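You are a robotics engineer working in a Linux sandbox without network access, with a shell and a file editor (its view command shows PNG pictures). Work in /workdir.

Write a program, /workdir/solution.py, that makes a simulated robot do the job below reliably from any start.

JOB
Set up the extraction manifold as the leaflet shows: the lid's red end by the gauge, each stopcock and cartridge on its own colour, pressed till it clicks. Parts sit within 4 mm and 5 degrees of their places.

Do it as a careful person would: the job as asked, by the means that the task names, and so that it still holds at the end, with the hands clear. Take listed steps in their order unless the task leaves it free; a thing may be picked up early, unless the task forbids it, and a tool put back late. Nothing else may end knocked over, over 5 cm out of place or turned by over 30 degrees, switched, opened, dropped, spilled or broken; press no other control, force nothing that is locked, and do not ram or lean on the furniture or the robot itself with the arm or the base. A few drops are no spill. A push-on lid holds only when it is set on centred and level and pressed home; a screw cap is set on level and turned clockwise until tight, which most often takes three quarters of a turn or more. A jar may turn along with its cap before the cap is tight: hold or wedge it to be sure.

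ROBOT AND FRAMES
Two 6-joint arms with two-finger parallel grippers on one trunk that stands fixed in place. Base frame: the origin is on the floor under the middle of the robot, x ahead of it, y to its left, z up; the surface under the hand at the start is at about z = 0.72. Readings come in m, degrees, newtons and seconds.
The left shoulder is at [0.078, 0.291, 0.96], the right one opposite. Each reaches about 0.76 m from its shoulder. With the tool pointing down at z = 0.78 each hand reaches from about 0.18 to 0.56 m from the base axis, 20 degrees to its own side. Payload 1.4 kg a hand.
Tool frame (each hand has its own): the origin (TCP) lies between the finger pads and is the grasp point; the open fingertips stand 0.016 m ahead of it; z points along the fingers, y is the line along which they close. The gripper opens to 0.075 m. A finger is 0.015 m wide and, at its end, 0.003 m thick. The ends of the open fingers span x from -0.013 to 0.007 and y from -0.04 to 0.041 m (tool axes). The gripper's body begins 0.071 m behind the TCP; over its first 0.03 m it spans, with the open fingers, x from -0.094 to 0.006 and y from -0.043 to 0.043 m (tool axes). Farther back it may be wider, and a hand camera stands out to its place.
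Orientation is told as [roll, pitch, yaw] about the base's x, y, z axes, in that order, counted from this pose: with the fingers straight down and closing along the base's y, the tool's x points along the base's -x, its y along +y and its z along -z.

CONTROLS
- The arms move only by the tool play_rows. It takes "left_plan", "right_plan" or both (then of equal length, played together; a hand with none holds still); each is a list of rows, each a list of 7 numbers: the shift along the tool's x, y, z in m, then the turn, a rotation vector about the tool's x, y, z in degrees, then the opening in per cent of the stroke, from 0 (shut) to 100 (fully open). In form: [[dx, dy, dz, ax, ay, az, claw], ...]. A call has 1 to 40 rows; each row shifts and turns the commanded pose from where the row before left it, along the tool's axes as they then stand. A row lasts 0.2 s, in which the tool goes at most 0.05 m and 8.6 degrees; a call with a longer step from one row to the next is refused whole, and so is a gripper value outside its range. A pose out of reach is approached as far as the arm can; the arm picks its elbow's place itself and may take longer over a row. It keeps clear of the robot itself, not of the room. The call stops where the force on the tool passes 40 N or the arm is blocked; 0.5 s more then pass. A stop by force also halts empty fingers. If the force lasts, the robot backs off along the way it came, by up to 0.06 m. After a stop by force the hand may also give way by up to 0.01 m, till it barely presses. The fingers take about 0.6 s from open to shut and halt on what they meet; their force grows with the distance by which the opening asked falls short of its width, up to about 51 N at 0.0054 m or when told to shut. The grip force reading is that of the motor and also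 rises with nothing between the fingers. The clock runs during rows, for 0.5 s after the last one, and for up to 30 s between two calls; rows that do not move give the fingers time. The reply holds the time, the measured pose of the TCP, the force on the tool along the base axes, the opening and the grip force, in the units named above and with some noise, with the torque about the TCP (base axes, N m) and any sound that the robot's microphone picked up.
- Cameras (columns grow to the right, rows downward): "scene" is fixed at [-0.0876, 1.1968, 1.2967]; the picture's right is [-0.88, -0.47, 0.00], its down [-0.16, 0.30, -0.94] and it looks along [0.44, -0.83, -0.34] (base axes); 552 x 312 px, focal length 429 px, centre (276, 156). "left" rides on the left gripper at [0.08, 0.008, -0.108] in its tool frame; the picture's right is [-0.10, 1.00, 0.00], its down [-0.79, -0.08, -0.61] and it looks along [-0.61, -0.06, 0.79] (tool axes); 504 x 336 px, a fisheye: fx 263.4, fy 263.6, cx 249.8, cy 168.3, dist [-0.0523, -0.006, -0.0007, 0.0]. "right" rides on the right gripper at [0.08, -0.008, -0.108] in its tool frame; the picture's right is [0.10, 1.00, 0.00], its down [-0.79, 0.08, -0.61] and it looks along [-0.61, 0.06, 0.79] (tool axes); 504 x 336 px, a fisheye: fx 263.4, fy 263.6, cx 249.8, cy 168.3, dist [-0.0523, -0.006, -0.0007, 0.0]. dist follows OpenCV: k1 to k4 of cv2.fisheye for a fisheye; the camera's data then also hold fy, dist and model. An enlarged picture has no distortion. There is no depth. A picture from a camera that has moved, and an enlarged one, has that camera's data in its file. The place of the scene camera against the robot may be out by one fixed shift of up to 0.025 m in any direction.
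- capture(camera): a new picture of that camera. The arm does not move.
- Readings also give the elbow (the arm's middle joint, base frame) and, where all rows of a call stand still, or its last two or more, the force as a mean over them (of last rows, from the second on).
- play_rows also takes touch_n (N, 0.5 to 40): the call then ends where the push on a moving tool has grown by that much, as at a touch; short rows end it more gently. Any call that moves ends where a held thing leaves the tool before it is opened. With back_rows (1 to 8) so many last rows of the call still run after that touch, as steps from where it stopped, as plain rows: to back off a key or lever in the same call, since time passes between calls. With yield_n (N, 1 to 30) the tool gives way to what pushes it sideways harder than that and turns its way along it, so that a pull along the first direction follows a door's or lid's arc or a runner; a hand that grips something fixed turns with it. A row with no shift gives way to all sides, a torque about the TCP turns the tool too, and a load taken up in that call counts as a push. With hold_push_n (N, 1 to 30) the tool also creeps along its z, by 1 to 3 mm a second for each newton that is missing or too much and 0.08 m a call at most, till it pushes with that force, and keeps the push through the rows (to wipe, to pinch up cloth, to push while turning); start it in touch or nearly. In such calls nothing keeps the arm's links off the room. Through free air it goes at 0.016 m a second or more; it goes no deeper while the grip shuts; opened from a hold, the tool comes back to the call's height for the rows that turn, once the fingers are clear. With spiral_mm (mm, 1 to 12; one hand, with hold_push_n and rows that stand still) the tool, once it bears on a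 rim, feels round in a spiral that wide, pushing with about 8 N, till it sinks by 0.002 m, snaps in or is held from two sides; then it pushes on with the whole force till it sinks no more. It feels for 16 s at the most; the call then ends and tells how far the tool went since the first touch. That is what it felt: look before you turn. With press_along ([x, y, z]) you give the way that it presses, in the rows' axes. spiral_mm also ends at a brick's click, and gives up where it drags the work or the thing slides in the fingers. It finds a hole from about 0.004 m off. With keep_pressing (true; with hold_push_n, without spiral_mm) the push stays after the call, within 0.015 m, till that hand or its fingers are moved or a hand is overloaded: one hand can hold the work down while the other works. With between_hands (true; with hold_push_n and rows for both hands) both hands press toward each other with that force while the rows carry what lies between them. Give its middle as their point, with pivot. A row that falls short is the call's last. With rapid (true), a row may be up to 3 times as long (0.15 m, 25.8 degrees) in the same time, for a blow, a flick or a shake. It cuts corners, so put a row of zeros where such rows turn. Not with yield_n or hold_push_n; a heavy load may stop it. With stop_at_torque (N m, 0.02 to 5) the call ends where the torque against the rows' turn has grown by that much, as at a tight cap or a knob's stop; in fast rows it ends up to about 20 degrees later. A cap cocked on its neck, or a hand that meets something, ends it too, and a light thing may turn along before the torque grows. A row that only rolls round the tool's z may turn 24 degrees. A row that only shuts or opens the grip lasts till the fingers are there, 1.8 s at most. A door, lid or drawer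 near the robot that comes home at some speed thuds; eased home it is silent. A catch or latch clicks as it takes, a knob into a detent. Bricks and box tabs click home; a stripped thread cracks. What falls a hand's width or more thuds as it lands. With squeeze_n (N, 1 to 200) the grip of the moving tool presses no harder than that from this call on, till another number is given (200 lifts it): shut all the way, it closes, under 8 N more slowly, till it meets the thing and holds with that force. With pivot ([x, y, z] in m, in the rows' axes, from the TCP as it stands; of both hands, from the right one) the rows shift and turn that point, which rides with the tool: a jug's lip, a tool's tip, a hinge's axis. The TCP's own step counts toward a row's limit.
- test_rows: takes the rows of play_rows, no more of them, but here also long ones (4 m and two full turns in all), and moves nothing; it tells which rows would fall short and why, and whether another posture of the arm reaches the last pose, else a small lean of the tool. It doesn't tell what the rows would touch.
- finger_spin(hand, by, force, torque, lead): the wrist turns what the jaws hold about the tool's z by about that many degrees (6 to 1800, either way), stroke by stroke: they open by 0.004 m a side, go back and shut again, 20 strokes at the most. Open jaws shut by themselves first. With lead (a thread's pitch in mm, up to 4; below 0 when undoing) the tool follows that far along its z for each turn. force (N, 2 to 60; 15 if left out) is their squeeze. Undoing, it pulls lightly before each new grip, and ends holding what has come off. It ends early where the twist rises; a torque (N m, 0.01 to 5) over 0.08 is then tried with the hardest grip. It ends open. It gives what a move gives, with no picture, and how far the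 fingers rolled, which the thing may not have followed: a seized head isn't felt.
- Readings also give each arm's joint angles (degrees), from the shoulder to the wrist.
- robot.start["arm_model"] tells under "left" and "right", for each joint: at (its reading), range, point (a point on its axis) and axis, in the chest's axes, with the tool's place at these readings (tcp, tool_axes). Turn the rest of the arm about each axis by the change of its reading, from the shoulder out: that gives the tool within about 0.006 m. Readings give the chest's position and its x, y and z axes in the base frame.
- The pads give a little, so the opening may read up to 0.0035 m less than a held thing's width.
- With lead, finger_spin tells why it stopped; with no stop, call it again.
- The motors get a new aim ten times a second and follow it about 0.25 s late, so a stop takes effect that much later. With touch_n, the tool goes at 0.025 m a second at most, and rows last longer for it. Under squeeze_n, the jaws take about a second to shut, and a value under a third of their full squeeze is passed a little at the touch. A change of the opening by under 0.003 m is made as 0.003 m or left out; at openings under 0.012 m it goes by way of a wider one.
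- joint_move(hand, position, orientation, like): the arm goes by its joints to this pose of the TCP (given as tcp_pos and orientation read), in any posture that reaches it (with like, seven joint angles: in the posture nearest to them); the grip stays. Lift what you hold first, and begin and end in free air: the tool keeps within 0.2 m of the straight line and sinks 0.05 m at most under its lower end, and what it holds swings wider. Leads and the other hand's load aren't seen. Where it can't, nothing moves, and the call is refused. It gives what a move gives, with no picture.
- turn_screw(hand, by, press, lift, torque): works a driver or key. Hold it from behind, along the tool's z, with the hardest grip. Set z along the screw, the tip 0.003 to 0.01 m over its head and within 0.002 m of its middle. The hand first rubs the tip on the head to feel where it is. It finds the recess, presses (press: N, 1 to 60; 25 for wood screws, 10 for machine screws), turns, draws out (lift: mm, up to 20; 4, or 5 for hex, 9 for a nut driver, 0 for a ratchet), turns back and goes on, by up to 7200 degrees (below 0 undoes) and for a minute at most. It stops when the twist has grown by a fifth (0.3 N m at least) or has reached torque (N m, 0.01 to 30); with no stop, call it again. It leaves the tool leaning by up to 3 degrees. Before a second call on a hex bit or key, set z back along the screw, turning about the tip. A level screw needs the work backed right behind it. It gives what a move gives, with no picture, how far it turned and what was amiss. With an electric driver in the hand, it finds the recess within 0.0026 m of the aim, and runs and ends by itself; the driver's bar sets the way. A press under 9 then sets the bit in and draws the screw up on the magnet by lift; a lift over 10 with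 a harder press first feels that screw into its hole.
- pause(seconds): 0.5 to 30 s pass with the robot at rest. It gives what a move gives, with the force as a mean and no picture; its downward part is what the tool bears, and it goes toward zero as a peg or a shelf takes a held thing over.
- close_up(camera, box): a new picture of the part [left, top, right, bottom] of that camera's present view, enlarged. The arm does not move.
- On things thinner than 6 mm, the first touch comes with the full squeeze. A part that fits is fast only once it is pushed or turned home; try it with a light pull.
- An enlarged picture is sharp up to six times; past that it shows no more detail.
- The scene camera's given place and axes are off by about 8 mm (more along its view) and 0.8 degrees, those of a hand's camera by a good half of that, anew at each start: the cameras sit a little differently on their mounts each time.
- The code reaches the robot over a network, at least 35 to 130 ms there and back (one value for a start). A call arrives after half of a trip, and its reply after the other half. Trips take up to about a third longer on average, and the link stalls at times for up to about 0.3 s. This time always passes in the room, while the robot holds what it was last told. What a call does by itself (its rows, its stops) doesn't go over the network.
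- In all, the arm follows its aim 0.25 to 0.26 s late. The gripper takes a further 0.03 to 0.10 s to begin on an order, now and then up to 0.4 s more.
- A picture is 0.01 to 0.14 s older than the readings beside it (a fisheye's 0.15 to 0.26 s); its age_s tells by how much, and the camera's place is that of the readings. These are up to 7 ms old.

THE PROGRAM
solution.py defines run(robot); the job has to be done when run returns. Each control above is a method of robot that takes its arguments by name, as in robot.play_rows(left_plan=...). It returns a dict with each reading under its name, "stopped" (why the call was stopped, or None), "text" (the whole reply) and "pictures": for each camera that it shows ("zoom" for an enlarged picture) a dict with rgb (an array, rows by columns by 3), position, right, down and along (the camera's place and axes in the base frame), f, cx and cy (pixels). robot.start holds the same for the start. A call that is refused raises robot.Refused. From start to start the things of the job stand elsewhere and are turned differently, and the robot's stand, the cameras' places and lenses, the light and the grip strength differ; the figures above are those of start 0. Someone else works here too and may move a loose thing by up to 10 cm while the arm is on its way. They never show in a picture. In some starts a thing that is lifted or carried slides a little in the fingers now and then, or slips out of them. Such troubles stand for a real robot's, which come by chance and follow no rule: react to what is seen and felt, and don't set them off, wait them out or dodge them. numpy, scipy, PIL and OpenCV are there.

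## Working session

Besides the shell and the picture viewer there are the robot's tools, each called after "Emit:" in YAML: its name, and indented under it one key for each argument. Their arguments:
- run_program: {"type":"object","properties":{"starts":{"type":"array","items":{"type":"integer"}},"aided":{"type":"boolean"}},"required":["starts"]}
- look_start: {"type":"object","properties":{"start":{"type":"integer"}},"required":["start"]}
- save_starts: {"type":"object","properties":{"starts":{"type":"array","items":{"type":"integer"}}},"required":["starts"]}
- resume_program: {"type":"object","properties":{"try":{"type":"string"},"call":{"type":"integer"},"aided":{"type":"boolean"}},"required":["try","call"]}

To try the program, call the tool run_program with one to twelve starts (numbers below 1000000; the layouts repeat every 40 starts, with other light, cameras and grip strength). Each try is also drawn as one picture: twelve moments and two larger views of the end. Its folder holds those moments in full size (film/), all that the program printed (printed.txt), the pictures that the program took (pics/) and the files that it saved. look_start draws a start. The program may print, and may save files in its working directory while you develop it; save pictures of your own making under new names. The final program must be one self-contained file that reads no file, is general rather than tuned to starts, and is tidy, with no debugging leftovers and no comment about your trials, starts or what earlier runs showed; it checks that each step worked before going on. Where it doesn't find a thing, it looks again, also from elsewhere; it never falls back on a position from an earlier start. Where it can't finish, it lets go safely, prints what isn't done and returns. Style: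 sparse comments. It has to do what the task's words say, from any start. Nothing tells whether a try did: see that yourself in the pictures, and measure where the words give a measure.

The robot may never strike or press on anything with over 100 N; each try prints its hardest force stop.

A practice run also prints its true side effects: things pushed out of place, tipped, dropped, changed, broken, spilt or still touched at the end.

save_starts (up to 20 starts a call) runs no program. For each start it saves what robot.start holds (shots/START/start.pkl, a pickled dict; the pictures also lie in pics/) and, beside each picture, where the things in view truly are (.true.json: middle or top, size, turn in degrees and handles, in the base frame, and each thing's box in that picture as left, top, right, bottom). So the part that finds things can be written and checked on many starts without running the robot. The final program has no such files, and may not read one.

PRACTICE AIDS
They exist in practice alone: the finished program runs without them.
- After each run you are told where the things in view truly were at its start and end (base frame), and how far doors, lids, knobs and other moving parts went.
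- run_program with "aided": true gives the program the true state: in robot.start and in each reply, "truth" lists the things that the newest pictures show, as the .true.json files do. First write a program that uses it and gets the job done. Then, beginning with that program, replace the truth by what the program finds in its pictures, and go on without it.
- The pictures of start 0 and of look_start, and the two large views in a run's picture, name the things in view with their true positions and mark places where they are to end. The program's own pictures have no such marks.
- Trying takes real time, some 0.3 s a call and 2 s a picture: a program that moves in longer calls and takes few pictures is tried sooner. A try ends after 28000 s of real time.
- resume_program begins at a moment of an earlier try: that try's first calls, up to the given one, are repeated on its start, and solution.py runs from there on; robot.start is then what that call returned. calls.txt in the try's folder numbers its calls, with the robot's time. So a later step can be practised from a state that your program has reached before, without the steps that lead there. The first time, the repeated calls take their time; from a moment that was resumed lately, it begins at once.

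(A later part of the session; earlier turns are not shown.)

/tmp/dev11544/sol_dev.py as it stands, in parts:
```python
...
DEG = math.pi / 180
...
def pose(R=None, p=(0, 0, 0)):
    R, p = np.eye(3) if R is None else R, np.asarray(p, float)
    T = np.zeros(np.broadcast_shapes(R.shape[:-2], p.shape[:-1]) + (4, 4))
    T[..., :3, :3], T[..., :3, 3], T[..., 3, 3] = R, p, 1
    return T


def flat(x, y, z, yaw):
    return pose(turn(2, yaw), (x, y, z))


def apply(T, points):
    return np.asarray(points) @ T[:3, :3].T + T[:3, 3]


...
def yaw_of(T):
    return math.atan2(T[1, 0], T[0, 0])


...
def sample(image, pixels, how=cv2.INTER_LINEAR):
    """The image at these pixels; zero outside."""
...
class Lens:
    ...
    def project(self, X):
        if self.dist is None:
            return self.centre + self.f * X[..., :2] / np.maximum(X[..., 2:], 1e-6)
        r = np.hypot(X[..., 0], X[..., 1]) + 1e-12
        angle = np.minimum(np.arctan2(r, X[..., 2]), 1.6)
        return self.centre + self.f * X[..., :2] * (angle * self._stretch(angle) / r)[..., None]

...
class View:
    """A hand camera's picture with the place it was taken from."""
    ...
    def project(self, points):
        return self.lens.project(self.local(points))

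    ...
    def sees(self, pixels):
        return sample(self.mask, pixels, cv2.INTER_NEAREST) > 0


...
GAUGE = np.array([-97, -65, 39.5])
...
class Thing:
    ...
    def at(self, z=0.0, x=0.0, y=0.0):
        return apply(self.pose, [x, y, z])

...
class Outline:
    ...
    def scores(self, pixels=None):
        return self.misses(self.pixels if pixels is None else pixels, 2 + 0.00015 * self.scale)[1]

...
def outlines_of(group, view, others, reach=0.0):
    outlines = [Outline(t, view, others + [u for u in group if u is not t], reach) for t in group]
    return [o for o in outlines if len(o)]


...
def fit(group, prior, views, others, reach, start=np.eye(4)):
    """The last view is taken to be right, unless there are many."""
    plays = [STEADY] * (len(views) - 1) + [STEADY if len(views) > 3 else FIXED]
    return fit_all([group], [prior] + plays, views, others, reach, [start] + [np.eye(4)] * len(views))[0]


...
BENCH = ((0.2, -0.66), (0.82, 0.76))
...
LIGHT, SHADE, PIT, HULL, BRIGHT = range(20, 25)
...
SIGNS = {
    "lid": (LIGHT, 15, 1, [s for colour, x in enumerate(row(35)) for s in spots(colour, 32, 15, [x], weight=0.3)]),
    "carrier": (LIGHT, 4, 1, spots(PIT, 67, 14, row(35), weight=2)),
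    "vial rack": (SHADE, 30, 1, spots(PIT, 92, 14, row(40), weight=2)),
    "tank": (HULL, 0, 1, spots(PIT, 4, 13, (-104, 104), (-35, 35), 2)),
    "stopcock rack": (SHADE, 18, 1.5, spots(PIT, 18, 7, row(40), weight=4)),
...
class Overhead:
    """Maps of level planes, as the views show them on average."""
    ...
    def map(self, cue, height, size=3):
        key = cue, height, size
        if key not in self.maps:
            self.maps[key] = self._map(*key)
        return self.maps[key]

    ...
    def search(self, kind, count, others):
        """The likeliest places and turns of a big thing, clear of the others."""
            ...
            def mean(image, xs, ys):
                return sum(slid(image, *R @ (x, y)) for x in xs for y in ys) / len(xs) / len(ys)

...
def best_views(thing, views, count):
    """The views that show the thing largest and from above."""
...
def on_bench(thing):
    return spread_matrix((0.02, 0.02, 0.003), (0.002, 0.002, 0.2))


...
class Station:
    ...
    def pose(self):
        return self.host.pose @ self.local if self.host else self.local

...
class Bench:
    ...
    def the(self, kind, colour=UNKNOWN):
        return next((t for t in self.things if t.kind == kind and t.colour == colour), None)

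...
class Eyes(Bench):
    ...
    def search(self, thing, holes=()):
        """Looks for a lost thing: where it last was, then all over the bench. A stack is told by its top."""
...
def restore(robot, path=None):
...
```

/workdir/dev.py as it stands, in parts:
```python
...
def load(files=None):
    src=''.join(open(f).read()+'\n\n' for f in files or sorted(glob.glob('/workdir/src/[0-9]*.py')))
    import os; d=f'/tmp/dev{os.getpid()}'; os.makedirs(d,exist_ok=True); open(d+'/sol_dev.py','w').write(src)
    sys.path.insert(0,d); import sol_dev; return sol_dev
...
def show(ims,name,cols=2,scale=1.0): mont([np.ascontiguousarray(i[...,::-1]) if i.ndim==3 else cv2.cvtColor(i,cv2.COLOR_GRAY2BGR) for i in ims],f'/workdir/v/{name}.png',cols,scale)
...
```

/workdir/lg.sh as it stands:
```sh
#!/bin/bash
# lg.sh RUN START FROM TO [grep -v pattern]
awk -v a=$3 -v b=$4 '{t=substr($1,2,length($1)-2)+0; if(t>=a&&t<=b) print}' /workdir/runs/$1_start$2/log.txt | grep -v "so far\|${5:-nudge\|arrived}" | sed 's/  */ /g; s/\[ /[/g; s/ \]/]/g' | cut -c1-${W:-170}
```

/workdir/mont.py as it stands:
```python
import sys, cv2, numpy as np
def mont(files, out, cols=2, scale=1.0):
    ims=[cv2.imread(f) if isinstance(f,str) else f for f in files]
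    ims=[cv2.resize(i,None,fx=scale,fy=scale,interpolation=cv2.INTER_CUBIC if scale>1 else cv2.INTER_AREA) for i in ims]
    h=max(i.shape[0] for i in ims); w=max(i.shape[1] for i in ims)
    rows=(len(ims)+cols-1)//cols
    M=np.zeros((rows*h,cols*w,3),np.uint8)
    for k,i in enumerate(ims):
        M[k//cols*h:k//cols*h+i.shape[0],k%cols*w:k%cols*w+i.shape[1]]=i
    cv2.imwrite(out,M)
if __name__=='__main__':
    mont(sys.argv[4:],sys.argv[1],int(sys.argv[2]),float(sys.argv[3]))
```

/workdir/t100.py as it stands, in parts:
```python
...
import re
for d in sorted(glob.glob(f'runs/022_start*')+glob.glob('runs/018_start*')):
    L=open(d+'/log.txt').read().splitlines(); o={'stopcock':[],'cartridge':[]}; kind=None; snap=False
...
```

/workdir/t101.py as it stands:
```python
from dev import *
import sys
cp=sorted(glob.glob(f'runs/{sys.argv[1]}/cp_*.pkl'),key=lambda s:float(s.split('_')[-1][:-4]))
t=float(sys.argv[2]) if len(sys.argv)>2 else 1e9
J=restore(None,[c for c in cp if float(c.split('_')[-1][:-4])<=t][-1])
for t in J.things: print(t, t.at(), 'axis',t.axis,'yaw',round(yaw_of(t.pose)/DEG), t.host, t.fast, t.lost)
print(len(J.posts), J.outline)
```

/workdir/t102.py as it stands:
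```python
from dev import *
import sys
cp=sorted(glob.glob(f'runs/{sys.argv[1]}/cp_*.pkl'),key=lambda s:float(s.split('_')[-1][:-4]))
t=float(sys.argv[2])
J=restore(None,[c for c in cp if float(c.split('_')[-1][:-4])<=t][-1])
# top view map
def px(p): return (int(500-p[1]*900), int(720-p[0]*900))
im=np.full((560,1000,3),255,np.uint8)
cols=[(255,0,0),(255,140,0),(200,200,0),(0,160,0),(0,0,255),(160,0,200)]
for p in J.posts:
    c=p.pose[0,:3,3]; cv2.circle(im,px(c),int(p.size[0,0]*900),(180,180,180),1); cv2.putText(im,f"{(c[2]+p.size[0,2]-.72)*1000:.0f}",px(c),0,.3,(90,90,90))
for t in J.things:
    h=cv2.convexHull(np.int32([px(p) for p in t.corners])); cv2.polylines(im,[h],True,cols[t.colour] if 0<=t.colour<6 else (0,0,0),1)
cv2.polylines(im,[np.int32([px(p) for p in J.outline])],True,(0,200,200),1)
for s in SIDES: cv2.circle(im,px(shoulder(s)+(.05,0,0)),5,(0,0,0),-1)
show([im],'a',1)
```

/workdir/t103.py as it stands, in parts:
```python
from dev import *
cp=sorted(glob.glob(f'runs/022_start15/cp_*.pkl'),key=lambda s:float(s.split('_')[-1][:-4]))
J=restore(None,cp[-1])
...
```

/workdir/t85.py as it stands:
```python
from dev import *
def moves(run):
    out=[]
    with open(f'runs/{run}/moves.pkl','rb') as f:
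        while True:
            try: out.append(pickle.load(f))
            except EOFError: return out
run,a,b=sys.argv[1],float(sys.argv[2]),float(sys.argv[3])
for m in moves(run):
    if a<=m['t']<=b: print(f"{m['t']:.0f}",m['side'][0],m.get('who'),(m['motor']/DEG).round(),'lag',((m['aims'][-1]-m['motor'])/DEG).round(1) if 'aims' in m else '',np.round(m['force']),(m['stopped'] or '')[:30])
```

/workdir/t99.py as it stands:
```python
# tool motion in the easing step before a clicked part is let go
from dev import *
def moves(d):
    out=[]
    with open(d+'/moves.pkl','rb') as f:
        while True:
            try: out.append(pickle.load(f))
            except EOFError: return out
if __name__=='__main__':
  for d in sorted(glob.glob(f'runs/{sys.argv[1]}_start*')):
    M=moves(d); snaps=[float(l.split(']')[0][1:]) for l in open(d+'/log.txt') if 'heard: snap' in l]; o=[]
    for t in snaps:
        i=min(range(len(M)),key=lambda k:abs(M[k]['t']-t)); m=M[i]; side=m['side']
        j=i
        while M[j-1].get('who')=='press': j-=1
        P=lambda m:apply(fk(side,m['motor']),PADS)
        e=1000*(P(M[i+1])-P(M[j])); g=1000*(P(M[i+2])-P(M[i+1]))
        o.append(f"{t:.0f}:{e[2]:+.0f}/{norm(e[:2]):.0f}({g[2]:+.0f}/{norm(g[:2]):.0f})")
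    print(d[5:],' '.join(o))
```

View /workdir/v/a.png

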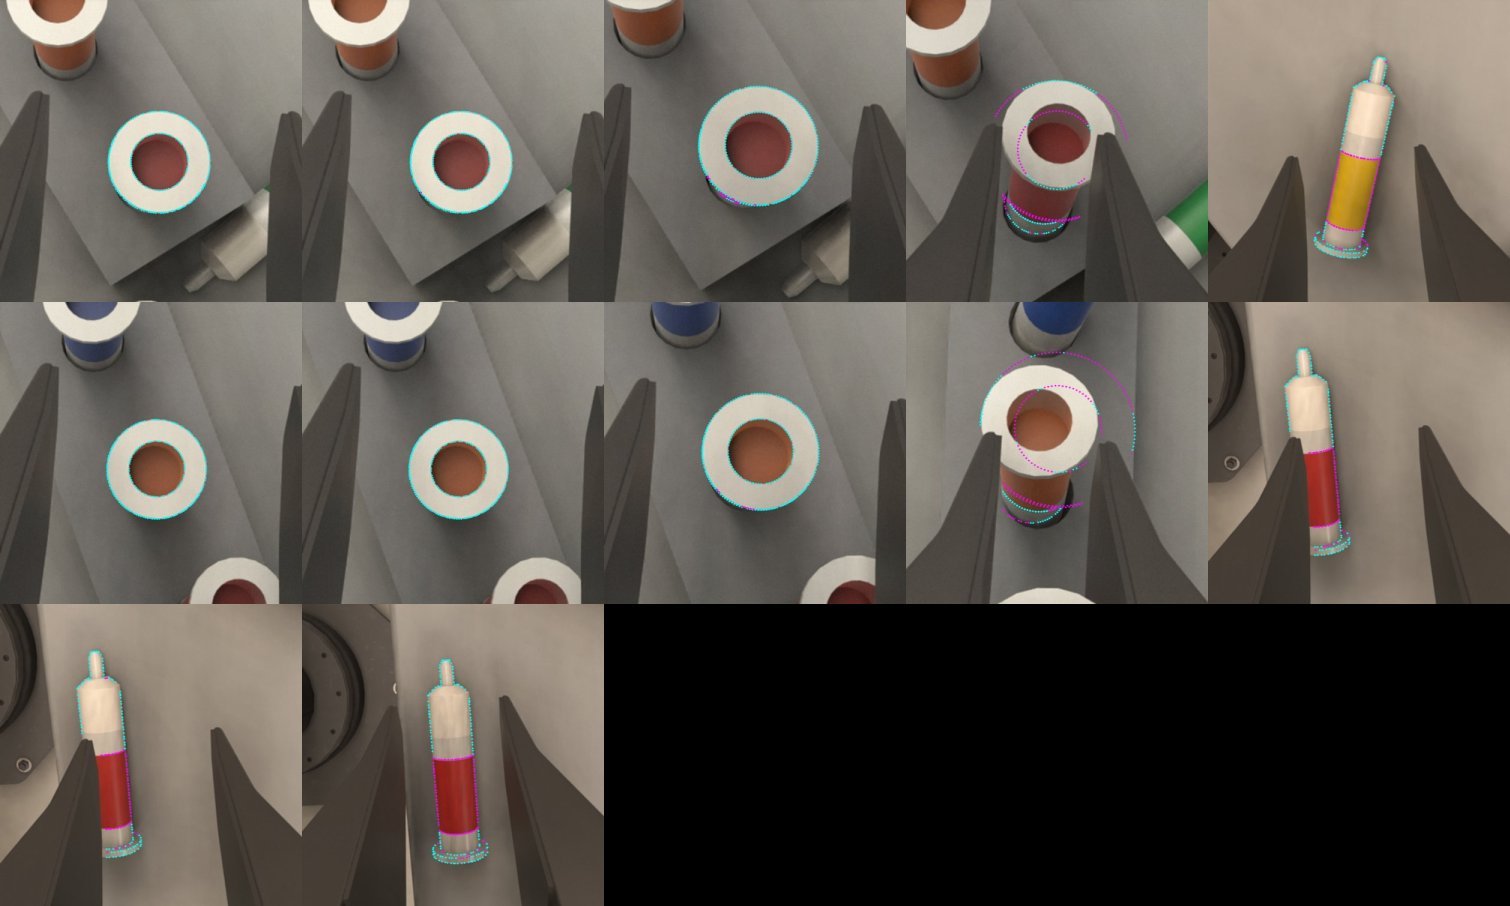

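```bash
cd /workdir && ./lg.sh 022 14 1283 1327 | grep -v "travel\|watch\|anchored left\|aimed" | head -30; ./lg.sh 022 14 1600 1610 | grep leg;  python3 mont.py v/a.png 4 0.7 runs/022_start14/f14[89]_* runs/022_start14/f15[0-2]_*
```

```text
[1283] CHECKPOINT purple stopcock call 899 cpu 93 wall 1970
[1283] == red cartridge 0 5
[1283] leg right 16.13 tilt -30 [4.59 1.9 47.53] w0.015 to cartridge rack [0.57 -0.37 0.73]
[1289] fit148 spot red cartridge q0.98 [-0.28 -0.72 -0.88] [0.07 -0.02 -0.01]
[1291] fit149 spot red cartridge q0.99 1.01/219 1.01/250 [0.74 0.58 -0.21] [-0.11 -0.04 -0.01]
[1301] shut 0.0148 [0.41 0. -1.36] 0.1757
[1303] fit150 hold red cartridge q0.94 [-0.05 -0.01 0.93] [0.14 0.14 0.03]
[1303] seat 1.208 cartridge rack 120 0
[1318] fit151 sight red cartridge q0.81 0.76/212 0.94/130 [0.1 -0.25 -0.27] [-0.39 -0.12 0.07]
[1318] fit151 sight cartridge rack q0.72 0.74/131 0.73/97 [0.78 -2.77 -0.72] [-0. -0.05 0.48]
[1322] dipped [-0.88 0.38 -4.31]
[1323] PECK cartridge cartridge rack 0 [-1.45 0.31 -14.47]
[1326] lowered [-4.76 -1.59 -2.4]
[1600] leg right 7.96 tilt -42 [-6.76 1.81 54.51] w0.015 to None [0.34 0.05 0.73]
```

View /workdir/v/a.png

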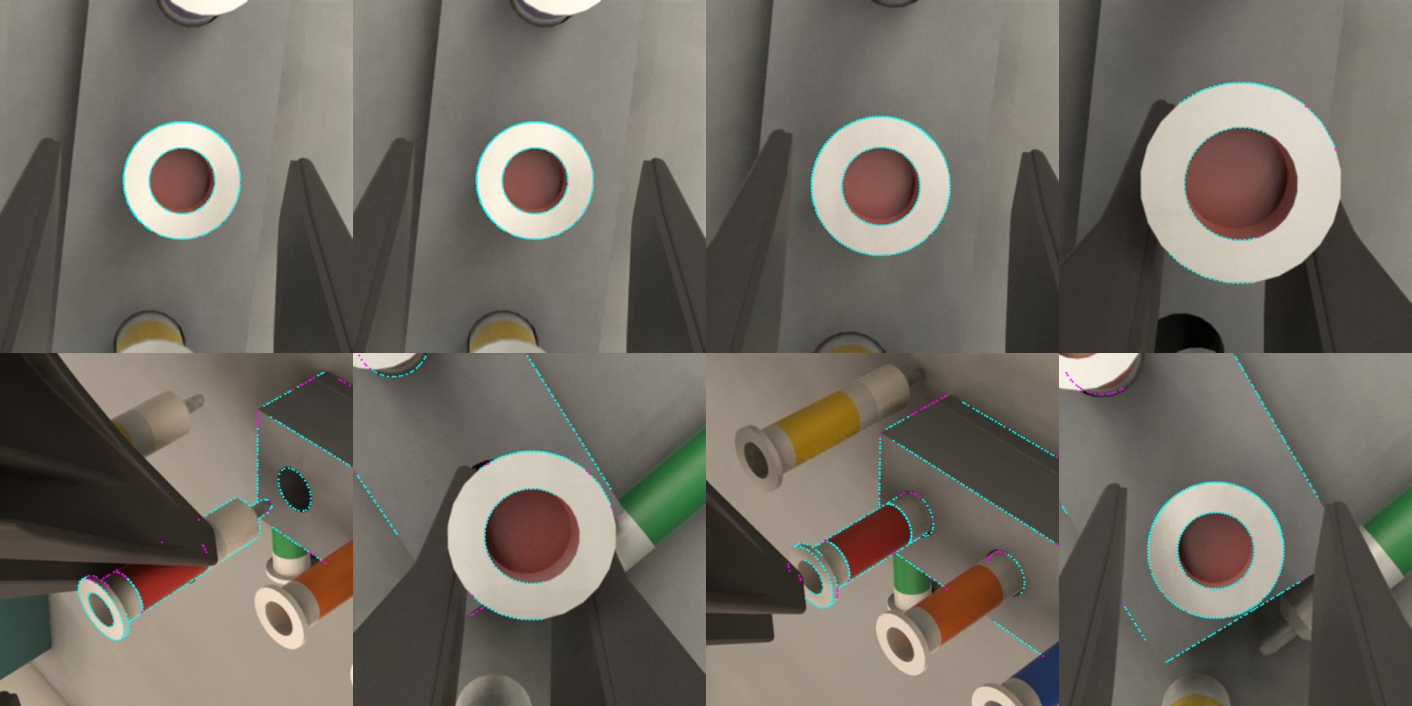

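```bash
cd /workdir && cat src/30_view.py | sed -n 1,110p; cat runs/022_start14/pics/005_left.json | head -c 600; head -12 runs/022_start14/calls.txt | cut -c1-100; ls runs | tr '\n' ' '
```

```text
# ---------------------------------------------------------------- the cameras

OFFSET_SPREAD = np.array([1.2, 0.5, 0.7, 1.8, 1.6, 2.2]) * DEG
MOUNT_SPREAD = np.array([0.003] * 3 + [0.45 * DEG] * 3)
WOBBLE = np.array([0.1, 0.06, 0.06, 0.08, 0.08, 0.12]) * DEG
OPEN_TIPS = np.array([[0.0028, -0.04, 0.015], [0.0038, 0.04, 0.015]])


def picture_pose(picture):
    u, _, vt = np.linalg.svd(np.array([picture["right"], picture["down"], picture["along"]]).T)
    return pose(u @ vt, picture["position"])


def sample(image, pixels, how=cv2.INTER_LINEAR):
    """The image at these pixels; zero outside."""
    shape = pixels.shape[:-1]
    count = math.prod(shape)
    grid = np.full((count // 1024 + 1, 1024, 2), -9, np.float32)
    grid.reshape(-1, 2)[:count] = np.clip(pixels.reshape(-1, 2), -9, 2000)
    return cv2.remap(image, grid, None, how).reshape((-1,) + image.shape[2:])[:count].reshape(shape + image.shape[2:])


class Lens:
    def __init__(self, picture):
        self.f = np.array([picture["f"], picture.get("fy", picture["f"])])
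        self.centre = np.array([picture["cx"], picture["cy"]]) - 0.5
        self.dist = picture["dist"] if picture.get("model") == "fisheye" else None
        self.size = np.array(picture["rgb"].shape[1::-1])

    def _stretch(self, angle):
        a = angle * angle
        return 1 + a * (self.dist[0] + a * (self.dist[1] + a * (self.dist[2] + a * self.dist[3])))

    def project(self, X):
        if self.dist is None:
            return self.centre + self.f * X[..., :2] / np.maximum(X[..., 2:], 1e-6)
        r = np.hypot(X[..., 0], X[..., 1]) + 1e-12
        angle = np.minimum(np.arctan2(r, X[..., 2]), 1.6)
        return self.centre + self.f * X[..., :2] * (angle * self._stretch(angle) / r)[..., None]

    def rays(self, pixels):
        xy = (np.asarray(pixels) - self.centre) / self.f
        if self.dist is None:
            return unit(np.concatenate([xy, np.ones_like(xy[..., :1])], -1))
        angle = r = np.minimum(norm(xy)[..., None], 1.3) + 1e-12
        for _ in range(8):
            angle = r / self._stretch(angle)
        return unit(np.concatenate([xy * np.sin(angle) / r, np.cos(angle)], -1))

    def slope(self, X):
        """How the pixels move with the points."""
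        here = self.project(X)
        return np.stack([(self.project(X + 1e-6 * axis) - here) / 1e-6 for axis in np.eye(3)], -1)


def hand_mask(lens, mount, gap):
    """Where a hand's camera sees past its gripper."""
    mask = np.ones(lens.size[::-1], np.uint8)
    if lens.dist is not None:
        mask[:] = 0
        cv2.circle(mask, lens.centre.round().astype(int), int(0.94 * lens.f[0]), 1, -1)
    blocks = [[(x, s * (gap / 2 + y), z) for x, z, thick in FINGER for y in (-0.0004, thick + 0.0015)] for s in (1, -1)]
    blocks.append([(x, y, z) for x in (-0.094, 0.008) for y in (-0.066, 0.066) for z in (-0.052, -0.08)])
    for corners in map(np.array, blocks):
        t = np.linspace(0, 0.5, 4)[:, None, None, None]
        points = (corners * t + corners[:, None] * (1 - t)).reshape(-1, 3)
        pixels = np.clip(lens.project(apply(inv(mount), points)), -5000, 5000)
        cv2.fillConvexPoly(mask, cv2.convexHull(pixels.round().astype(np.int32)), 0)
    return cv2.erode(mask, np.ones((5, 5)), borderValue=0)


class View:
    """A hand camera's picture with the place it was taken from."""

    def __init__(self, picture, arm, other_arm=(np.zeros((0, 3)), np.zeros(0))):
        self.rgb, self.lens, self.arm, self.other_arm = picture["rgb"], Lens(picture), arm, other_arm
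        self.motor, self.way, self.gap = arm.motor, arm.way, arm.gap
        self.place()

    def place(self, nudge=0.0):
        self.q = self.motor + self.arm.wind(self.motor, self.way) + nudge
        self.pose = self.arm.fk(self.q) @ self.arm.mount

    @property
    def eye(self):
        return self.pose[:3, 3]

    def moved(self, change):
        view = copy(self)
        view.pose, view.mask, view.balanced = change @ self.pose, self.mask, self.balanced
        return view

    @cached_property
    def mask(self):
        return hand_mask(self.lens, self.arm.mount, self.gap)

    @cached_property
    def balanced(self):
        """The picture with the bench at about 1 in each channel."""
        rgb = self.rgb.astype(np.float32) / self.arm.cast
        thin = rgb[::4, ::4][self.mask[::4, ::4] > 0]
        plain = thin[np.ptp(thin, axis=1) < 0.12 * thin.max(1)].mean(1)
        return rgb / np.float32(np.clip(np.median(np.r_[plain, 160]), 120, 200))

    def local(self, points):
        return (np.asarray(points) - self.eye) @ self.pose[:3, :3]

    def project(self, points):
        return self.lens.project(self.local(points))

1 0.8 s joint_move
2 1.6 s joint_move
3 4.2 s play_rows
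4 4.3 s capture
5 4.4 s capture
6 7.4 s play_rows
7 7.5 s capture
8 7.6 s capture
9 10.4 s play_rows
10 10.5 s capture
11 10.6 s capture
12 13.4 s play_rows
002_start1 003_start0 004_start0 005_start0 005_start1 005_start2 005_start3 006_start0 006_start1 006_start2 006_start3 007_start2 009_start0 009_start1 009_start10 009_start11 009_start2 009_start3 009_start4 009_start5 009_start6 009_start7 009_start8 009_start9 010_start0 010_start2 010_start6 010_start7 011_start0 011_start10 011_start2 011_start7 012_start0 012_start10 012_start3 012_start4 012_start7 013_start0 013_start10 013_start2 013_start3 013_start6 013_start7 014_start0 014_start1 014_start2 014_start3 014_start4 014_start6 014_start7 014_start8 015_start0 016_start0 017_start0 018_start0 018_start1 018_start10 018_start11 018_start2 018_start3 018_start4 018_start5 018_start6 018_start7 018_start8 018_start9 019_start12 019_start13 019_start14 019_start16 019_start17 019_start18 019_start19 019_start5 019_start6 019_start7 019_start8 019_start9 020_start0 020_start12 020_start13 020_start14 020_start15 020_start17 020_start19 020_start5 020_start6 020_start7 020_start8 020_start9 021_start1 021_start12 021_start13 021_start14 021_start16 021_start17 021_start18 021_start19 021_start2 021_start6 021_start8 021_start9 022_start12 022_start13 022_start14 022_start15 022_start16 022_start17 022_start18 022_start19 022_start45 022_start46 022_start48 022_start49 cat: runs/022_start14/pics/005_left.json: No such file or directory
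```

```bash
cd /workdir && ls runs/022_start14/pics | head -12 | tr '\n' ' '; cat runs/022_start14/pics/004_left.json; echo; cat runs/022_start14/pics/000_left.json | head -c 500; sed -n 110,220p src/30_view.py | grep -n "def \|arm\.\|v\." | head -40; head -5 runs/022_start14/log.txt
```

```text
000_left.json 000_left.png 000_right.json 000_right.png 000_scene.json 000_scene.png 004_left.json 004_left.png 005_right.json 005_right.png 008_left.json 008_left.png {"position": [0.2439, -0.0194, 1.0115], "right": [0.3943, 0.8049, 0.4436], "down": [0.3173, -0.5722, 0.7563], "along": [0.8624, -0.1574, -0.481], "f": 263.4, "cx": 249.8, "cy": 168.3, "fy": 263.6, "dist": [-0.0523, -0.006, -0.0007, 0.0], "model": "fisheye", "age_s": 0.235}
{"position": [0.2357, 0.1136, 1.0869], "right": [0.1089, 0.9939, -0.0152], "down": [0.7855, -0.0766, 0.614], "along": [0.6091, -0.0788, -0.7892], "f": 263.4, "cx": 249.8, "cy": 168.3, "fy": 263.6, "dist": [-0.0523, -0.006, -0.0007, 0.0], "model": "fisheye", "age_s": 0.215}2:    def rays(self, pixels):
5:    def sees(self, pixels):
9:def fingertips(views):
11:    bright = np.sort([v.rgb.max(2) for v in views], 0)[-3].astype(np.float32)
13:    for u, v in views[0].lens.project(apply(inv(views[0].arm.mount), OPEN_TIPS)).round().astype(int):
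22:def features(view):
23:    mask = cv2.erode(hand_mask(view.lens, view.arm.mount, view.gap), np.ones((9, 9)))
31:def match_features(views):
52:def calibrate(arms, views):
55:    mounts = [arm.mount for arm in arms]
56:    tips = [fingertips([v for v in views if v.arm is arm]) for arm in arms]
63:            arm.offset = x[12 * k:12 * k + 6].copy()
64:            arm.mount = mounts[k] @ pose(rot(x[own][3:]), x[own][:3])
65:            X = apply(inv(arm.mount), OPEN_TIPS)
66:            slope = arm.lens.slope(X)
69:            g[own] += J.T @ (arm.lens.project(X) - tips[k]).ravel() / 0.4
72:            own, k = slice(24 + 6 * i, 30 + 6 * i), 12 * arms.index(v.arm)
73:            v.place(x[own])
74:            moves[i, :, own] = moves[i, :, k:k + 6] = v.arm.jacobian(v.q, v.arm.mount[:3, 3])
75:            moves[i, :3, k + 6:k + 9] = moves[i, 3:, k + 9:k + 12] = v.pose[:3, :3]
92:def landmarks(views, pairs):
107:def bench_cast(views):
110:    seen = np.concatenate([sample(v.rgb, pixels[v.sees(pixels)]) for v in views for pixels in [v.project(bench)]]) + 1.0
[0] anchored left True [-0.02 -0.    0.01  0.01  0.01 -0.  ]
[0] anchored right True [ 0.01  0.02 -0.02  0.07 -0.01 -0.  ]
[39] things 24
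[39] CHECKPOINT survey call 33 cpu 12 wall 81
[39] == carrier 0 2.2
```

```bash
cd /workdir && cat > t105.py <<'E'
from t99 import *
def surveyed(d):
    cp=sorted(glob.glob(d+'/cp_*.pkl'),key=lambda s:float(s.split('_')[-1][:-4]))[0]
    J=restore(None,cp); M=moves(d)[:20]; V=[]
    for a in J.arms:
        P=sorted(glob.glob(f'{d}/pics/*_{a.side}.png'))[1:11]
        for p,m in zip(P,[m for m in M if m['side']==a.side]):
            pic=json.load(open(p[:-3]+'json')); pic['rgb']=cv2.imread(p)[...,::-1].copy()
            a.motor,a.way,a.gap=m['motor'],m['way'],m['gap']; V.append(View(pic,a))
    return J,V
if __name__=='__main__':
  ims=[]
  for d in sorted(glob.glob('runs/02[012]_start*')+glob.glob('runs/018_start*')):
    J,V=surveyed(d); t=J.the('tank'); out=[]
    for T in t.pose, t.pose@flat(0,0,0,math.pi):
        h=replace(t,pose=T); vs=best_views(h,V,8)
        f=fit([h],on_bench(h),vs,[],0.004)
        O=[o for v in f.views for o in outlines_of([f.thing],v,[],0.002)]
        sc=np.concatenate([o.scores()[np.isin(o.k,(1,2,3))] for o in O])
        g=apply(T,GAUGE/1000)
        gl=np.mean([sample(v.balanced,v.project(g)).mean() for v in V if v.sees(v.project(g))]+[1])
        out.append(f"q{f.quality:.2f} fit {sc.mean():.2f}/{len(sc):3d} sum {sc.sum():4.0f} light {gl:.2f}")
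    print(d[5:].ljust(12),round(yaw_of(t.pose)/DEG),*out,sep=' | ')
E
python3 t105.py
```

```text
018_start0   | 1 | q0.58 fit 0.50/172 sum   87 light 0.55 | q0.50 fit 0.04/100 sum    4 light 0.91
018_start1   | 180 | q0.67 fit 0.82/126 sum  103 light 0.59 | q0.51 fit 0.01/153 sum    1 light 0.83
018_start10  | -173 | q0.72 fit 0.77/139 sum  107 light 0.62 | q0.61 fit 0.01/ 69 sum    1 light 0.85
018_start11  | -180 | q0.66 fit 0.82/140 sum  114 light 0.65 | q0.50 fit 0.10/153 sum   15 light 0.71
018_start2   | 175 | q0.67 fit 0.73/113 sum   83 light 0.65 | q0.49 fit 0.02/156 sum    4 light 0.86
018_start3   | 161 | q0.69 fit 0.67/ 68 sum   45 light 0.61 | q0.54 fit 0.07/168 sum   12 light 0.83
018_start4   | 177 | q0.66 fit 0.80/139 sum  111 light 0.66 | q0.51 fit 0.01/114 sum    1 light 0.84
018_start5   | -8 | q0.62 fit 0.55/161 sum   89 light 0.65 | q0.52 fit 0.01/102 sum    1 light 0.96
018_start6   | 90 | q0.70 fit 0.18/ 28 sum    5 light 0.63 | q0.55 fit 0.06/222 sum   13 light 0.87
018_start7   | 2 | q0.64 fit 0.48/ 97 sum   47 light 0.66 | q0.53 fit 0.00/138 sum    1 light 0.96
018_start8   | 94 | q0.67 fit 0.26/ 29 sum    8 light 0.59 | q0.48 fit 0.08/281 sum   23 light 0.87
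018_start9   | -89 | q0.63 fit 0.64/289 sum  186 light 0.78 | q0.58 fit 0.00/ 29 sum    0 light 0.89
020_start0   | 0 | q0.56 fit 0.54/172 sum   94 light 0.59 | q0.49 fit 0.04/100 sum    4 light 0.92
020_start12  | -90 | q0.55 fit 0.54/144 sum   77 light 0.77 | q0.50 fit 0.00/ 53 sum    0 light 0.89
020_start13  | -109 | q0.67 fit 0.70/217 sum  152 light 0.90 | q0.57 fit 0.00/ 69 sum    0 light 0.88
020_start14  | 87 | q0.56 fit 0.00/ 35 sum    0 light 0.85 | q0.62 fit 0.60/238 sum  142 light 0.88
020_start15  | 166 | q0.64 fit 0.82/ 96 sum   78 light 0.57 | q0.51 fit 0.04/143 sum    6 light 0.84
020_start17  | -82 | q0.65 fit 0.61/275 sum  168 light 0.74 | q0.61 fit 0.00/ 39 sum    0 light 0.83
020_start19  | 75 | q0.60 fit 0.12/ 37 sum    5 light 0.59 | q0.45 fit 0.06/225 sum   14 light 0.83
020_start5   | -8 | q0.63 fit 0.54/162 sum   88 light 0.65 | q0.53 fit 0.01/101 sum    1 light 0.96
020_start6   | 91 | q0.68 fit 0.17/ 28 sum    5 light 0.63 | q0.53 fit 0.06/223 sum   13 light 0.87
020_start7   | 2 | q0.65 fit 0.49/ 97 sum   47 light 0.66 | q0.54 fit 0.01/138 sum    1 light 0.96
020_start8   | 94 | q0.68 fit 0.26/ 29 sum    7 light 0.57 | q0.48 fit 0.09/283 sum   25 light 0.86
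020_start9   | -88 | q0.63 fit 0.65/290 sum  189 light 0.80 | q0.58 fit 0.00/ 30 sum    0 light 0.89
021_start1   | 180 | q0.67 fit 0.80/121 sum   96 light 0.59 | q0.51 fit 0.01/155 sum    1 light 0.82
021_start12  | -90 | q0.56 fit 0.56/141 sum   79 light 0.76 | q0.52 fit 0.00/ 52 sum    0 light 0.89
021_start13  | 71 | q0.57 fit 0.00/ 69 sum    0 light 0.88 | q0.67 fit 0.69/217 sum  151 light 0.91
021_start14  | 87 | q0.56 fit 0.00/ 35 sum    0 light 0.85 | q0.63 fit 0.61/238 sum  145 light 0.88
021_start16  | 175 | q0.64 fit 0.79/ 89 sum   70 light 0.59 | q0.50 fit 0.01/118 sum    2 light 0.90
021_start17  | -82 | q0.66 fit 0.62/281 sum  173 light 0.73 | q0.61 fit 0.00/ 39 sum    0 light 0.87
021_start18  | 14 | q0.63 fit 0.47/103 sum   49 light 0.72 | q0.59 fit 0.01/129 sum    1 light 0.96
021_start19  | 76 | q0.59 fit 0.11/ 38 sum    4 light 0.56 | q0.45 fit 0.06/228 sum   13 light 0.83
021_start2   | 175 | q0.63 fit 0.73/114 sum   84 light 0.66 | q0.47 fit 0.02/161 sum    3 light 0.86
021_start6   | 90 | q0.69 fit 0.16/ 28 sum    5 light 0.63 | q0.53 fit 0.05/222 sum   12 light 0.88
021_start8   | 94 | q0.68 fit 0.25/ 29 sum    7 light 0.58 | q0.48 fit 0.07/283 sum   21 light 0.87
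021_start9   | -89 | q0.63 fit 0.64/290 sum  186 light 0.73 | q0.57 fit 0.00/ 29 sum    0 light 0.88
022_start12  | -90 | q0.57 fit 0.60/142 sum   85 light 0.76 | q0.53 fit 0.00/ 52 sum    0 light 0.90
022_start13  | -109 | q0.67 fit 0.70/217 sum  152 light 0.91 | q0.57 fit 0.00/ 68 sum    0 light 0.88
022_start14  | 87 | q0.57 fit 0.00/ 35 sum    0 light 0.85 | q0.63 fit 0.61/239 sum  146 light 0.87
022_start15  | 166 | q0.64 fit 0.89/ 92 sum   82 light 0.57 | q0.48 fit 0.03/149 sum    5 light 0.87
022_start16  | 175 | q0.69 fit 0.79/ 93 sum   74 light 0.60 | q0.54 fit 0.02/114 sum    2 light 0.90
022_start17  | -82 | q0.65 fit 0.61/275 sum  167 light 0.74 | q0.61 fit 0.00/ 39 sum    0 light 0.84
022_start18  | 14 | q0.68 fit 0.53/102 sum   54 light 0.69 | q0.61 fit 0.01/127 sum    1 light 0.96
022_start19  | 76 | q0.59 fit 0.13/ 37 sum    5 light 0.60 | q0.45 fit 0.06/226 sum   13 light 0.83
022_start45  | -8 | q0.66 fit 0.58/166 sum   97 light 0.62 | q0.57 fit 0.01/105 sum    1 light 0.96
022_start46  | 91 | q0.68 fit 0.17/ 29 sum    5 light 0.61 | q0.54 fit 0.08/216 sum   17 light 0.89
022_start48  | 94 | q0.69 fit 0.28/ 22 sum    6 light 0.63 | q0.48 fit 0.08/272 sum   21 light 0.87
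022_start49  | -89 | q0.61 fit 0.60/287 sum  171 light 0.74 | q0.57 fit 0.00/ 32 sum    0 light 0.87
```

```bash
cd /workdir && ./lg.sh 022 48 1677 1730 | grep -v "travel\|watch\|anchored left\|aimed" | head -24; ./lg.sh 022 48 1849 1902 | grep -v "travel\|watch\|anchored left" | head -30; python3 t85.py 022_start48 1860 1866 | cut -c1-150; python3 t101.py 022_start48 60 | grep "cart"
```

```text
[1677] == yellow stopcock 3 495
[1677] STUCK the yellow stopcock can't be reached
[1677] STUCK the yellow stopcock can't be reached
[1677] == red cartridge 0 5
[1691] fit181 search red cartridge q0.46 0.54/30 [129.26 -127.48 167.94] [0.12 1.08 92.64]
[1691] leg right 1.622 tilt 62 [-7.46 7.46 23.4] w0.015 to red stopcock [0.58 -0.13 0.88]
[1695] fit182 spot red cartridge q0.17 [-0.11 4.33 5.44] [0.09 -0.38 0.]
[1695] TROUBLE the red cartridge is not where it was [0.58 -0.13 0.92]
[1710] fit183 search red cartridge q0.46 0.50/25 0.01/2 0.57/23 [0.76 7.65 -71.93] [87.62 7.01 5.5]
[1710] STUCK the red cartridge can't be reached
[1710] == orange cartridge 0 5
[1721] fit184 search orange cartridge q0.12 0.14/54 [130.36 -101.62 166.63] [-0.4 0.07 92.64]
[1849] fit194 search orange cartridge q0.10 0.12/38 [234.03 647.08 -27.74] [-117.69 -21.17 -124.44]
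[1849] STUCK the orange cartridge is nowhere to be seen
[1849] == blue cartridge 0 5
[1849] leg right 6.227 tilt -50 [6.92 4. 53.6] w0.015 to blue stopcock [0.57 0.01 0.88]
[1852] fit195 spot blue cartridge q0.78 [-0.28 -0.75 -0.67] [0.02 0.03 0.6]
[1854] fit196 spot blue cartridge q0.80 0.79/314 0.82/330 [-0.44 -0.54 -1.29] [-0.03 -0.01 -0.02]
[1858] aimed 3 [1.09 -4.59] [-1.47 -0.13 0.69]
[1862] aimed 2 [-1.53 -9.75] [-2.94 -0.92 -0.44]
[1865] TROUBLE the fingers landed on something [0.53 -0.37 0.73]
[1866] leg right 6.542 tilt 80 [8.24 4.76 27.94] w0.015 to blue stopcock [0.57 0.01 0.88]
[1873] fit197 spot blue cartridge q0.80 [0.81 -0.43 -0.62] [0.23 -0.08 0.13]
[1875] fit198 spot blue cartridge q0.81 0.81/266 0.83/266 [-0. -0.27 -0.31] [0.11 -0.04 0.08]
[1879] aimed 3 [-0.94 -0.61] [0.87 0.57 0.51]
[1883] aimed 2 [9.39 -4.42] [0.09 -2.32 0.4]
[1886] TROUBLE the fingers landed on something [0.53 -0.37 0.73]
[1887] leg right 6.329 tilt 80 [8.24 4.76 19.94] w0.015 to blue stopcock [0.57 0.01 0.88]
[1888] fit199 spot blue cartridge q0.81 [0.83 -0.32 0.22] [-0. 0. 0.03]
[1890] fit200 spot blue cartridge q0.79 0.82/273 0.78/275 [0.39 0.14 -0.89] [0.01 -0. 0.01]
[1894] aimed 3 [1.91 -1.1] [-0.18 0.18 0.27]
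[1898] aimed 2 [14.65 -5.39] [-1.02 -3.25 -0.04]
[1900] TROUBLE the fingers landed on something [0.53 -0.37 0.73]
[1902] leg right 6.937 tilt 90 [7.1 4.1 35.] w0.015 to blue stopcock [0.57 0.01 0.88]
1860 r follow [-18.  56.  73.  46.  51. -82.] lag [-0.3  4.3  2.2 -4.3  2.2 -1.5] [-2.  1. 13.] 
1861 r nudge [-17.  57.  71.  45.  51. -83.] lag [-0.7  3.2  0.9 -2.4  4.1 -2.6] [-6.  3.  9.] 
1862 r nudge [-17.  57.  70.  46.  51. -84.] lag [-1.1  2.7  0.7 -0.2  3.9 -2.1] [-5.  6.  7.] 
1865 r follow [-17.  59.  69.  46.  49. -84.] lag [-0.4  4.9  1.4 -0.3  2.8 -1.1] [-4.  3. 12.] 
yellow cartridge [ 0.48 -0.19  0.73] axis [-0.4  -0.91  0.05] yaw -22 None False False
green cartridge [ 0.38 -0.5   0.73] axis [ 0.96 -0.26  0.05] yaw 79 None False False
blue cartridge [ 0.55 -0.34  0.73] axis [-0.36 -0.93  0.05] yaw -16 None False False
purple cartridge [ 0.46 -0.26  0.73] axis [-0.23 -0.97  0.05] yaw 151 None False False
```

```bash
cd /workdir && python3 t102.py 022_start48 60; cp v/a.png v/m.png; ls runs/022_start48/ | grep "^f1[7-9][0-9]" | tr '\n' ' '
```

```text
f170_spot0.jpg f170_spot1.jpg f171_hold0.jpg f172_sight0.jpg f172_sight1.jpg f173_sight0.jpg f173_sight1.jpg f174_spot0.jpg f175_spot0.jpg f176_spot0.jpg f176_spot1.jpg f177_hold0.jpg f178_sight0.jpg f178_sight1.jpg f179_sight0.jpg f179_sight1.jpg f180_sight0.jpg f180_sight1.jpg f181_search0.jpg f181_search1.jpg f181_search2.jpg f182_spot0.jpg f183_search0.jpg f183_search1.jpg f183_search2.jpg f184_search0.jpg f184_search1.jpg f184_search2.jpg f185_search0.jpg f185_search1.jpg f185_search2.jpg f186_search0.jpg f186_search1.jpg f186_search2.jpg f187_search0.jpg f187_search1.jpg f187_search2.jpg f188_search0.jpg f188_search1.jpg f188_search2.jpg f189_search0.jpg f189_search1.jpg f189_search2.jpg f190_search0.jpg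 f190_search1.jpg f190_search2.jpg f191_search0.jpg f191_search1.jpg f191_search2.jpg f192_search0.jpg f192_search1.jpg f192_search2.jpg f193_search0.jpg f193_search1.jpg f193_search2.jpg f194_search0.jpg f194_search1.jpg f194_search2.jpg f195_spot0.jpg f196_spot0.jpg f196_spot1.jpg f197_spot0.jpg f198_spot0.jpg f198_spot1.jpg f199_spot0.jpg 
```

```bash
cd /workdir && python3 t101.py 022_start48 60 | grep "rack\|tank\|lid\|carrier"; python3 t101.py 018_start8 60 | grep "rack\|cart"; cat > t106.py <<'E'
from t105 import *
d='runs/'+sys.argv[1]; kind=sys.argv[2]
J,V=surveyed(d); O=Overhead(V,BENCH)
before=[t for t in J.things if t.kind in SIGNS and list(SIGNS).index(t.kind)<list(SIGNS).index(kind)]
G=O.search(kind,8,before)
for T in G:
    g=Thing(kind,T); vs=best_views(g,V,6); f=fit([g],on_bench(g),vs,before,0.008) if vs else None
    print(T[:2,3],round(yaw_of(T)/DEG),f and (round(f.quality,2),f.thing.at()[:2],round(yaw_of(f.thing.pose)/DEG)))
def im(m,k): return np.clip(m[::-1,::-1].T*k,0,255).astype(np.uint8)
def top(m,k): return np.clip(m.T[::-1,::-1]*k,0,255).astype(np.uint8)
show([top(O.map(LIGHT,30)+1,128),top(O.map(SHADE,25,10),600),top(O.map(PIT,30,13),600),top(O.map(BRIGHT,56,8),255)],'a',2,1.5)
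E
python3 t106.py 022_start48 "cartridge rack"
```

```text
lid [ 0.68 -0.39  0.72] axis [0. 0. 1.] yaw -85 None False False
carrier [0.55 0.32 0.72] axis [0. 0. 1.] yaw 15 None False False
vial rack [0.37 0.2  0.72] axis [0. 0. 1.] yaw 90 None False False
tank [ 0.57 -0.04  0.72] axis [0. 0. 1.] yaw 94 None False False
stopcock rack [ 0.4  -0.33  0.72] axis [0. 0. 1.] yaw 89 None False False
yellow stopcock [ 0.4  -0.43  0.73] axis [0. 0. 1.] yaw -88 stopcock rack False False
vial [0.37 0.1  0.73] axis [0. 0. 1.] yaw 90 vial rack False False
vial [0.37 0.14 0.73] axis [0. 0. 1.] yaw 90 vial rack False False
vial [0.37 0.18 0.73] axis [0. 0. 1.] yaw 90 vial rack False False
vial [0.37 0.22 0.73] axis [0. 0. 1.] yaw 90 vial rack False False
vial [0.37 0.26 0.73] axis [0. 0. 1.] yaw 90 vial rack False False
vial [0.37 0.3  0.73] axis [0. 0. 1.] yaw 90 vial rack False False
vial rack [0.37 0.2  0.72] axis [0. 0. 1.] yaw 90 None False False
stopcock rack [ 0.4  -0.33  0.72] axis [0. 0. 1.] yaw 90 None False False
yellow stopcock [ 0.4  -0.43  0.73] axis [0. 0. 1.] yaw -87 stopcock rack False False
yellow cartridge [ 0.48 -0.19  0.73] axis [-0.41 -0.91  0.05] yaw -22 None False False
green cartridge [ 0.39 -0.5   0.73] axis [ 0.97 -0.25  0.05] yaw 81 None False False
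blue cartridge [ 0.55 -0.34  0.73] axis [-0.34 -0.94  0.05] yaw 144 None False False
purple cartridge [ 0.46 -0.26  0.73] axis [-0.23 -0.97  0.05] yaw 30 None False False
vial [0.37 0.1  0.73] axis [0. 0. 1.] yaw 90 vial rack False False
vial [0.37 0.14 0.73] axis [0. 0. 1.] yaw 90 vial rack False False
vial [0.37 0.18 0.73] axis [0. 0. 1.] yaw 90 vial rack False False
vial [0.37 0.22 0.73] axis [0. 0. 1.] yaw 90 vial rack False False
vial [0.37 0.26 0.73] axis [0. 0. 1.] yaw 90 vial rack False False
vial [0.37 0.3  0.73] axis [0. 0. 1.] yaw 90 vial rack False False
[0.54 0.63] 16 (np.float64(0.12), array([0.54, 0.63]), 14)
[ 0.49 -0.34] 84 (np.float64(0.78), array([ 0.49, -0.34]), 84)
[0.52 0.62] 10 (np.float64(0.12), array([0.52, 0.63]), 8)
[0.55 0.63] 0 (np.float64(0.14), array([0.54, 0.62]), 1)
[0.55 0.65] 32 (np.float64(0.1), array([0.55, 0.65]), 34)
[0.57 0.64] 22 (np.float64(0.1), array([0.57, 0.65]), 23)
[ 0.49 -0.3 ] 84 (np.float64(0.6), array([ 0.5, -0.3]), 84)
[0.59 0.64] 8 (np.float64(0.11), array([0.59, 0.63]), 7)
```

View /workdir/v/a.png

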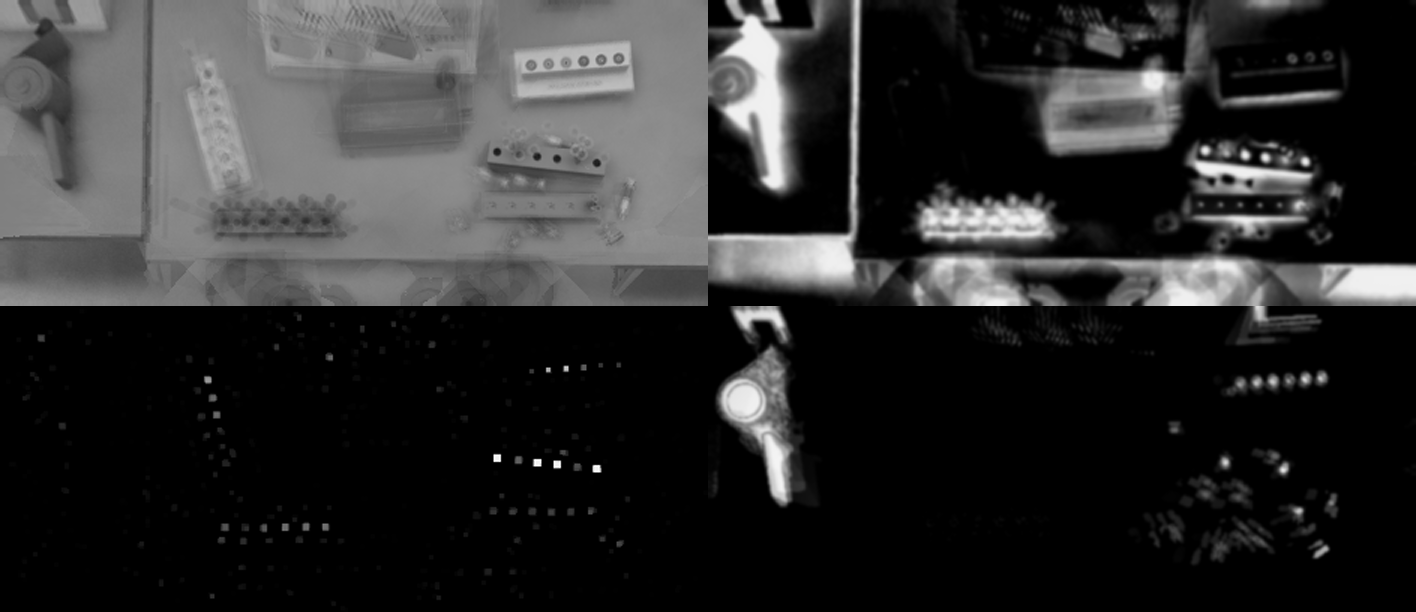

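```bash
cd /workdir && grep -h "things" runs/02[012]*/log.txt runs/018*/log.txt | awk '{print $3}' | tr '\n' ' '; echo; for s in 12 13 16 17 18 19 45 46 49; do echo "S$s: $(grep 'TROUBLE\|STUCK\|leant\|stopped in' runs/022_start$s/log.txt | grep -v 'press\|blocked' | sed 's/  */ /g; s/TROUBLE//; s/the //g' | cut -c1-75 | head -14 | tr '\n' ';')"; done
```

```text
24 24 [t 24 24 [t 24 24 24 24 24 [t 24 24 24 24 24 24 24 [t 24 24 24 24 24 24 24 23 23 24 24 [t 24 24 24 24 24 24 24 21 [t 23 24 24 24 24 24 24 24 24 [t 24 [t 24 21 24 
S12: [463] SAYS stopped in row 1 (right hand): force on tool passed its limit at;[1167]  fingers landed on something [ 0.44 -0.11 0.73];[1203]  fingers landed on something [ 0.44 -0.11 0.73];[1229]  fingers landed on something [ 0.44 -0.11 0.73];[1401]  fingers landed on something [ 0.45 -0.22 0.73];[1427]  fingers landed on something [ 0.45 -0.22 0.73];
S13: [1150] STUCK red cartridge can't be reached;[1497]  red cartridge is not where it was [ 0.52 -0.19 0.76];
S16: [357]  fingers did not close on lid [ 0.66 -0.03 0.74];[360] STUCK lid can't be reached;[363] STUCK lid can't be reached;[363] STUCK lid can't be reached;[371]  lid is not where it was [ 0.66 -0.03 0.74];[614] STUCK orange stopcock can't be reached;[757]  green stopcock is not where it was [0.29 0. 0.73];[1068] STUCK orange stopcock can't be reached;[1068] STUCK orange stopcock can't be reached;
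S17: [955] SAYS left forearm leant on something, up to 5 N;[956] SAYS left forearm leant on something, up to 10 N;[956]  fingers did not close on green stopcock [0.31 0.05 0.73];[1313] STUCK orange cartridge can't be reached;[1505] STUCK orange cartridge can't be reached;[1505] STUCK orange cartridge can't be reached;
S18: [1031]  fingers did not close on purple stopcock [0.53 0.29 0.87];
S19: [754]  fingers landed on something [ 0.35 -0.08 0.73];
S45: 
S46: [67]  fingers landed on something [0.58 0.4 0.75];[1266]  fingers landed on something [ 0.51 -0.09 0.76];[1268]  a pose is out of arm's reach [ 0.51 -0.09 0.76];[1343]  fingers landed on something [ 0.51 -0.09 0.77];
S49: [439] STUCK lid can't be reached;[439] STUCK lid can't be reached;[439] STUCK lid can't be reached;[692]  orange stopcock is not where it was [ 0.34 -0.07 0.72];[1001]  green stopcock is not where it was [ 0.51 -0.08 0.87];[1478]  blue cartridge is not where it was [ 0.69 -0.32 0.73];
```

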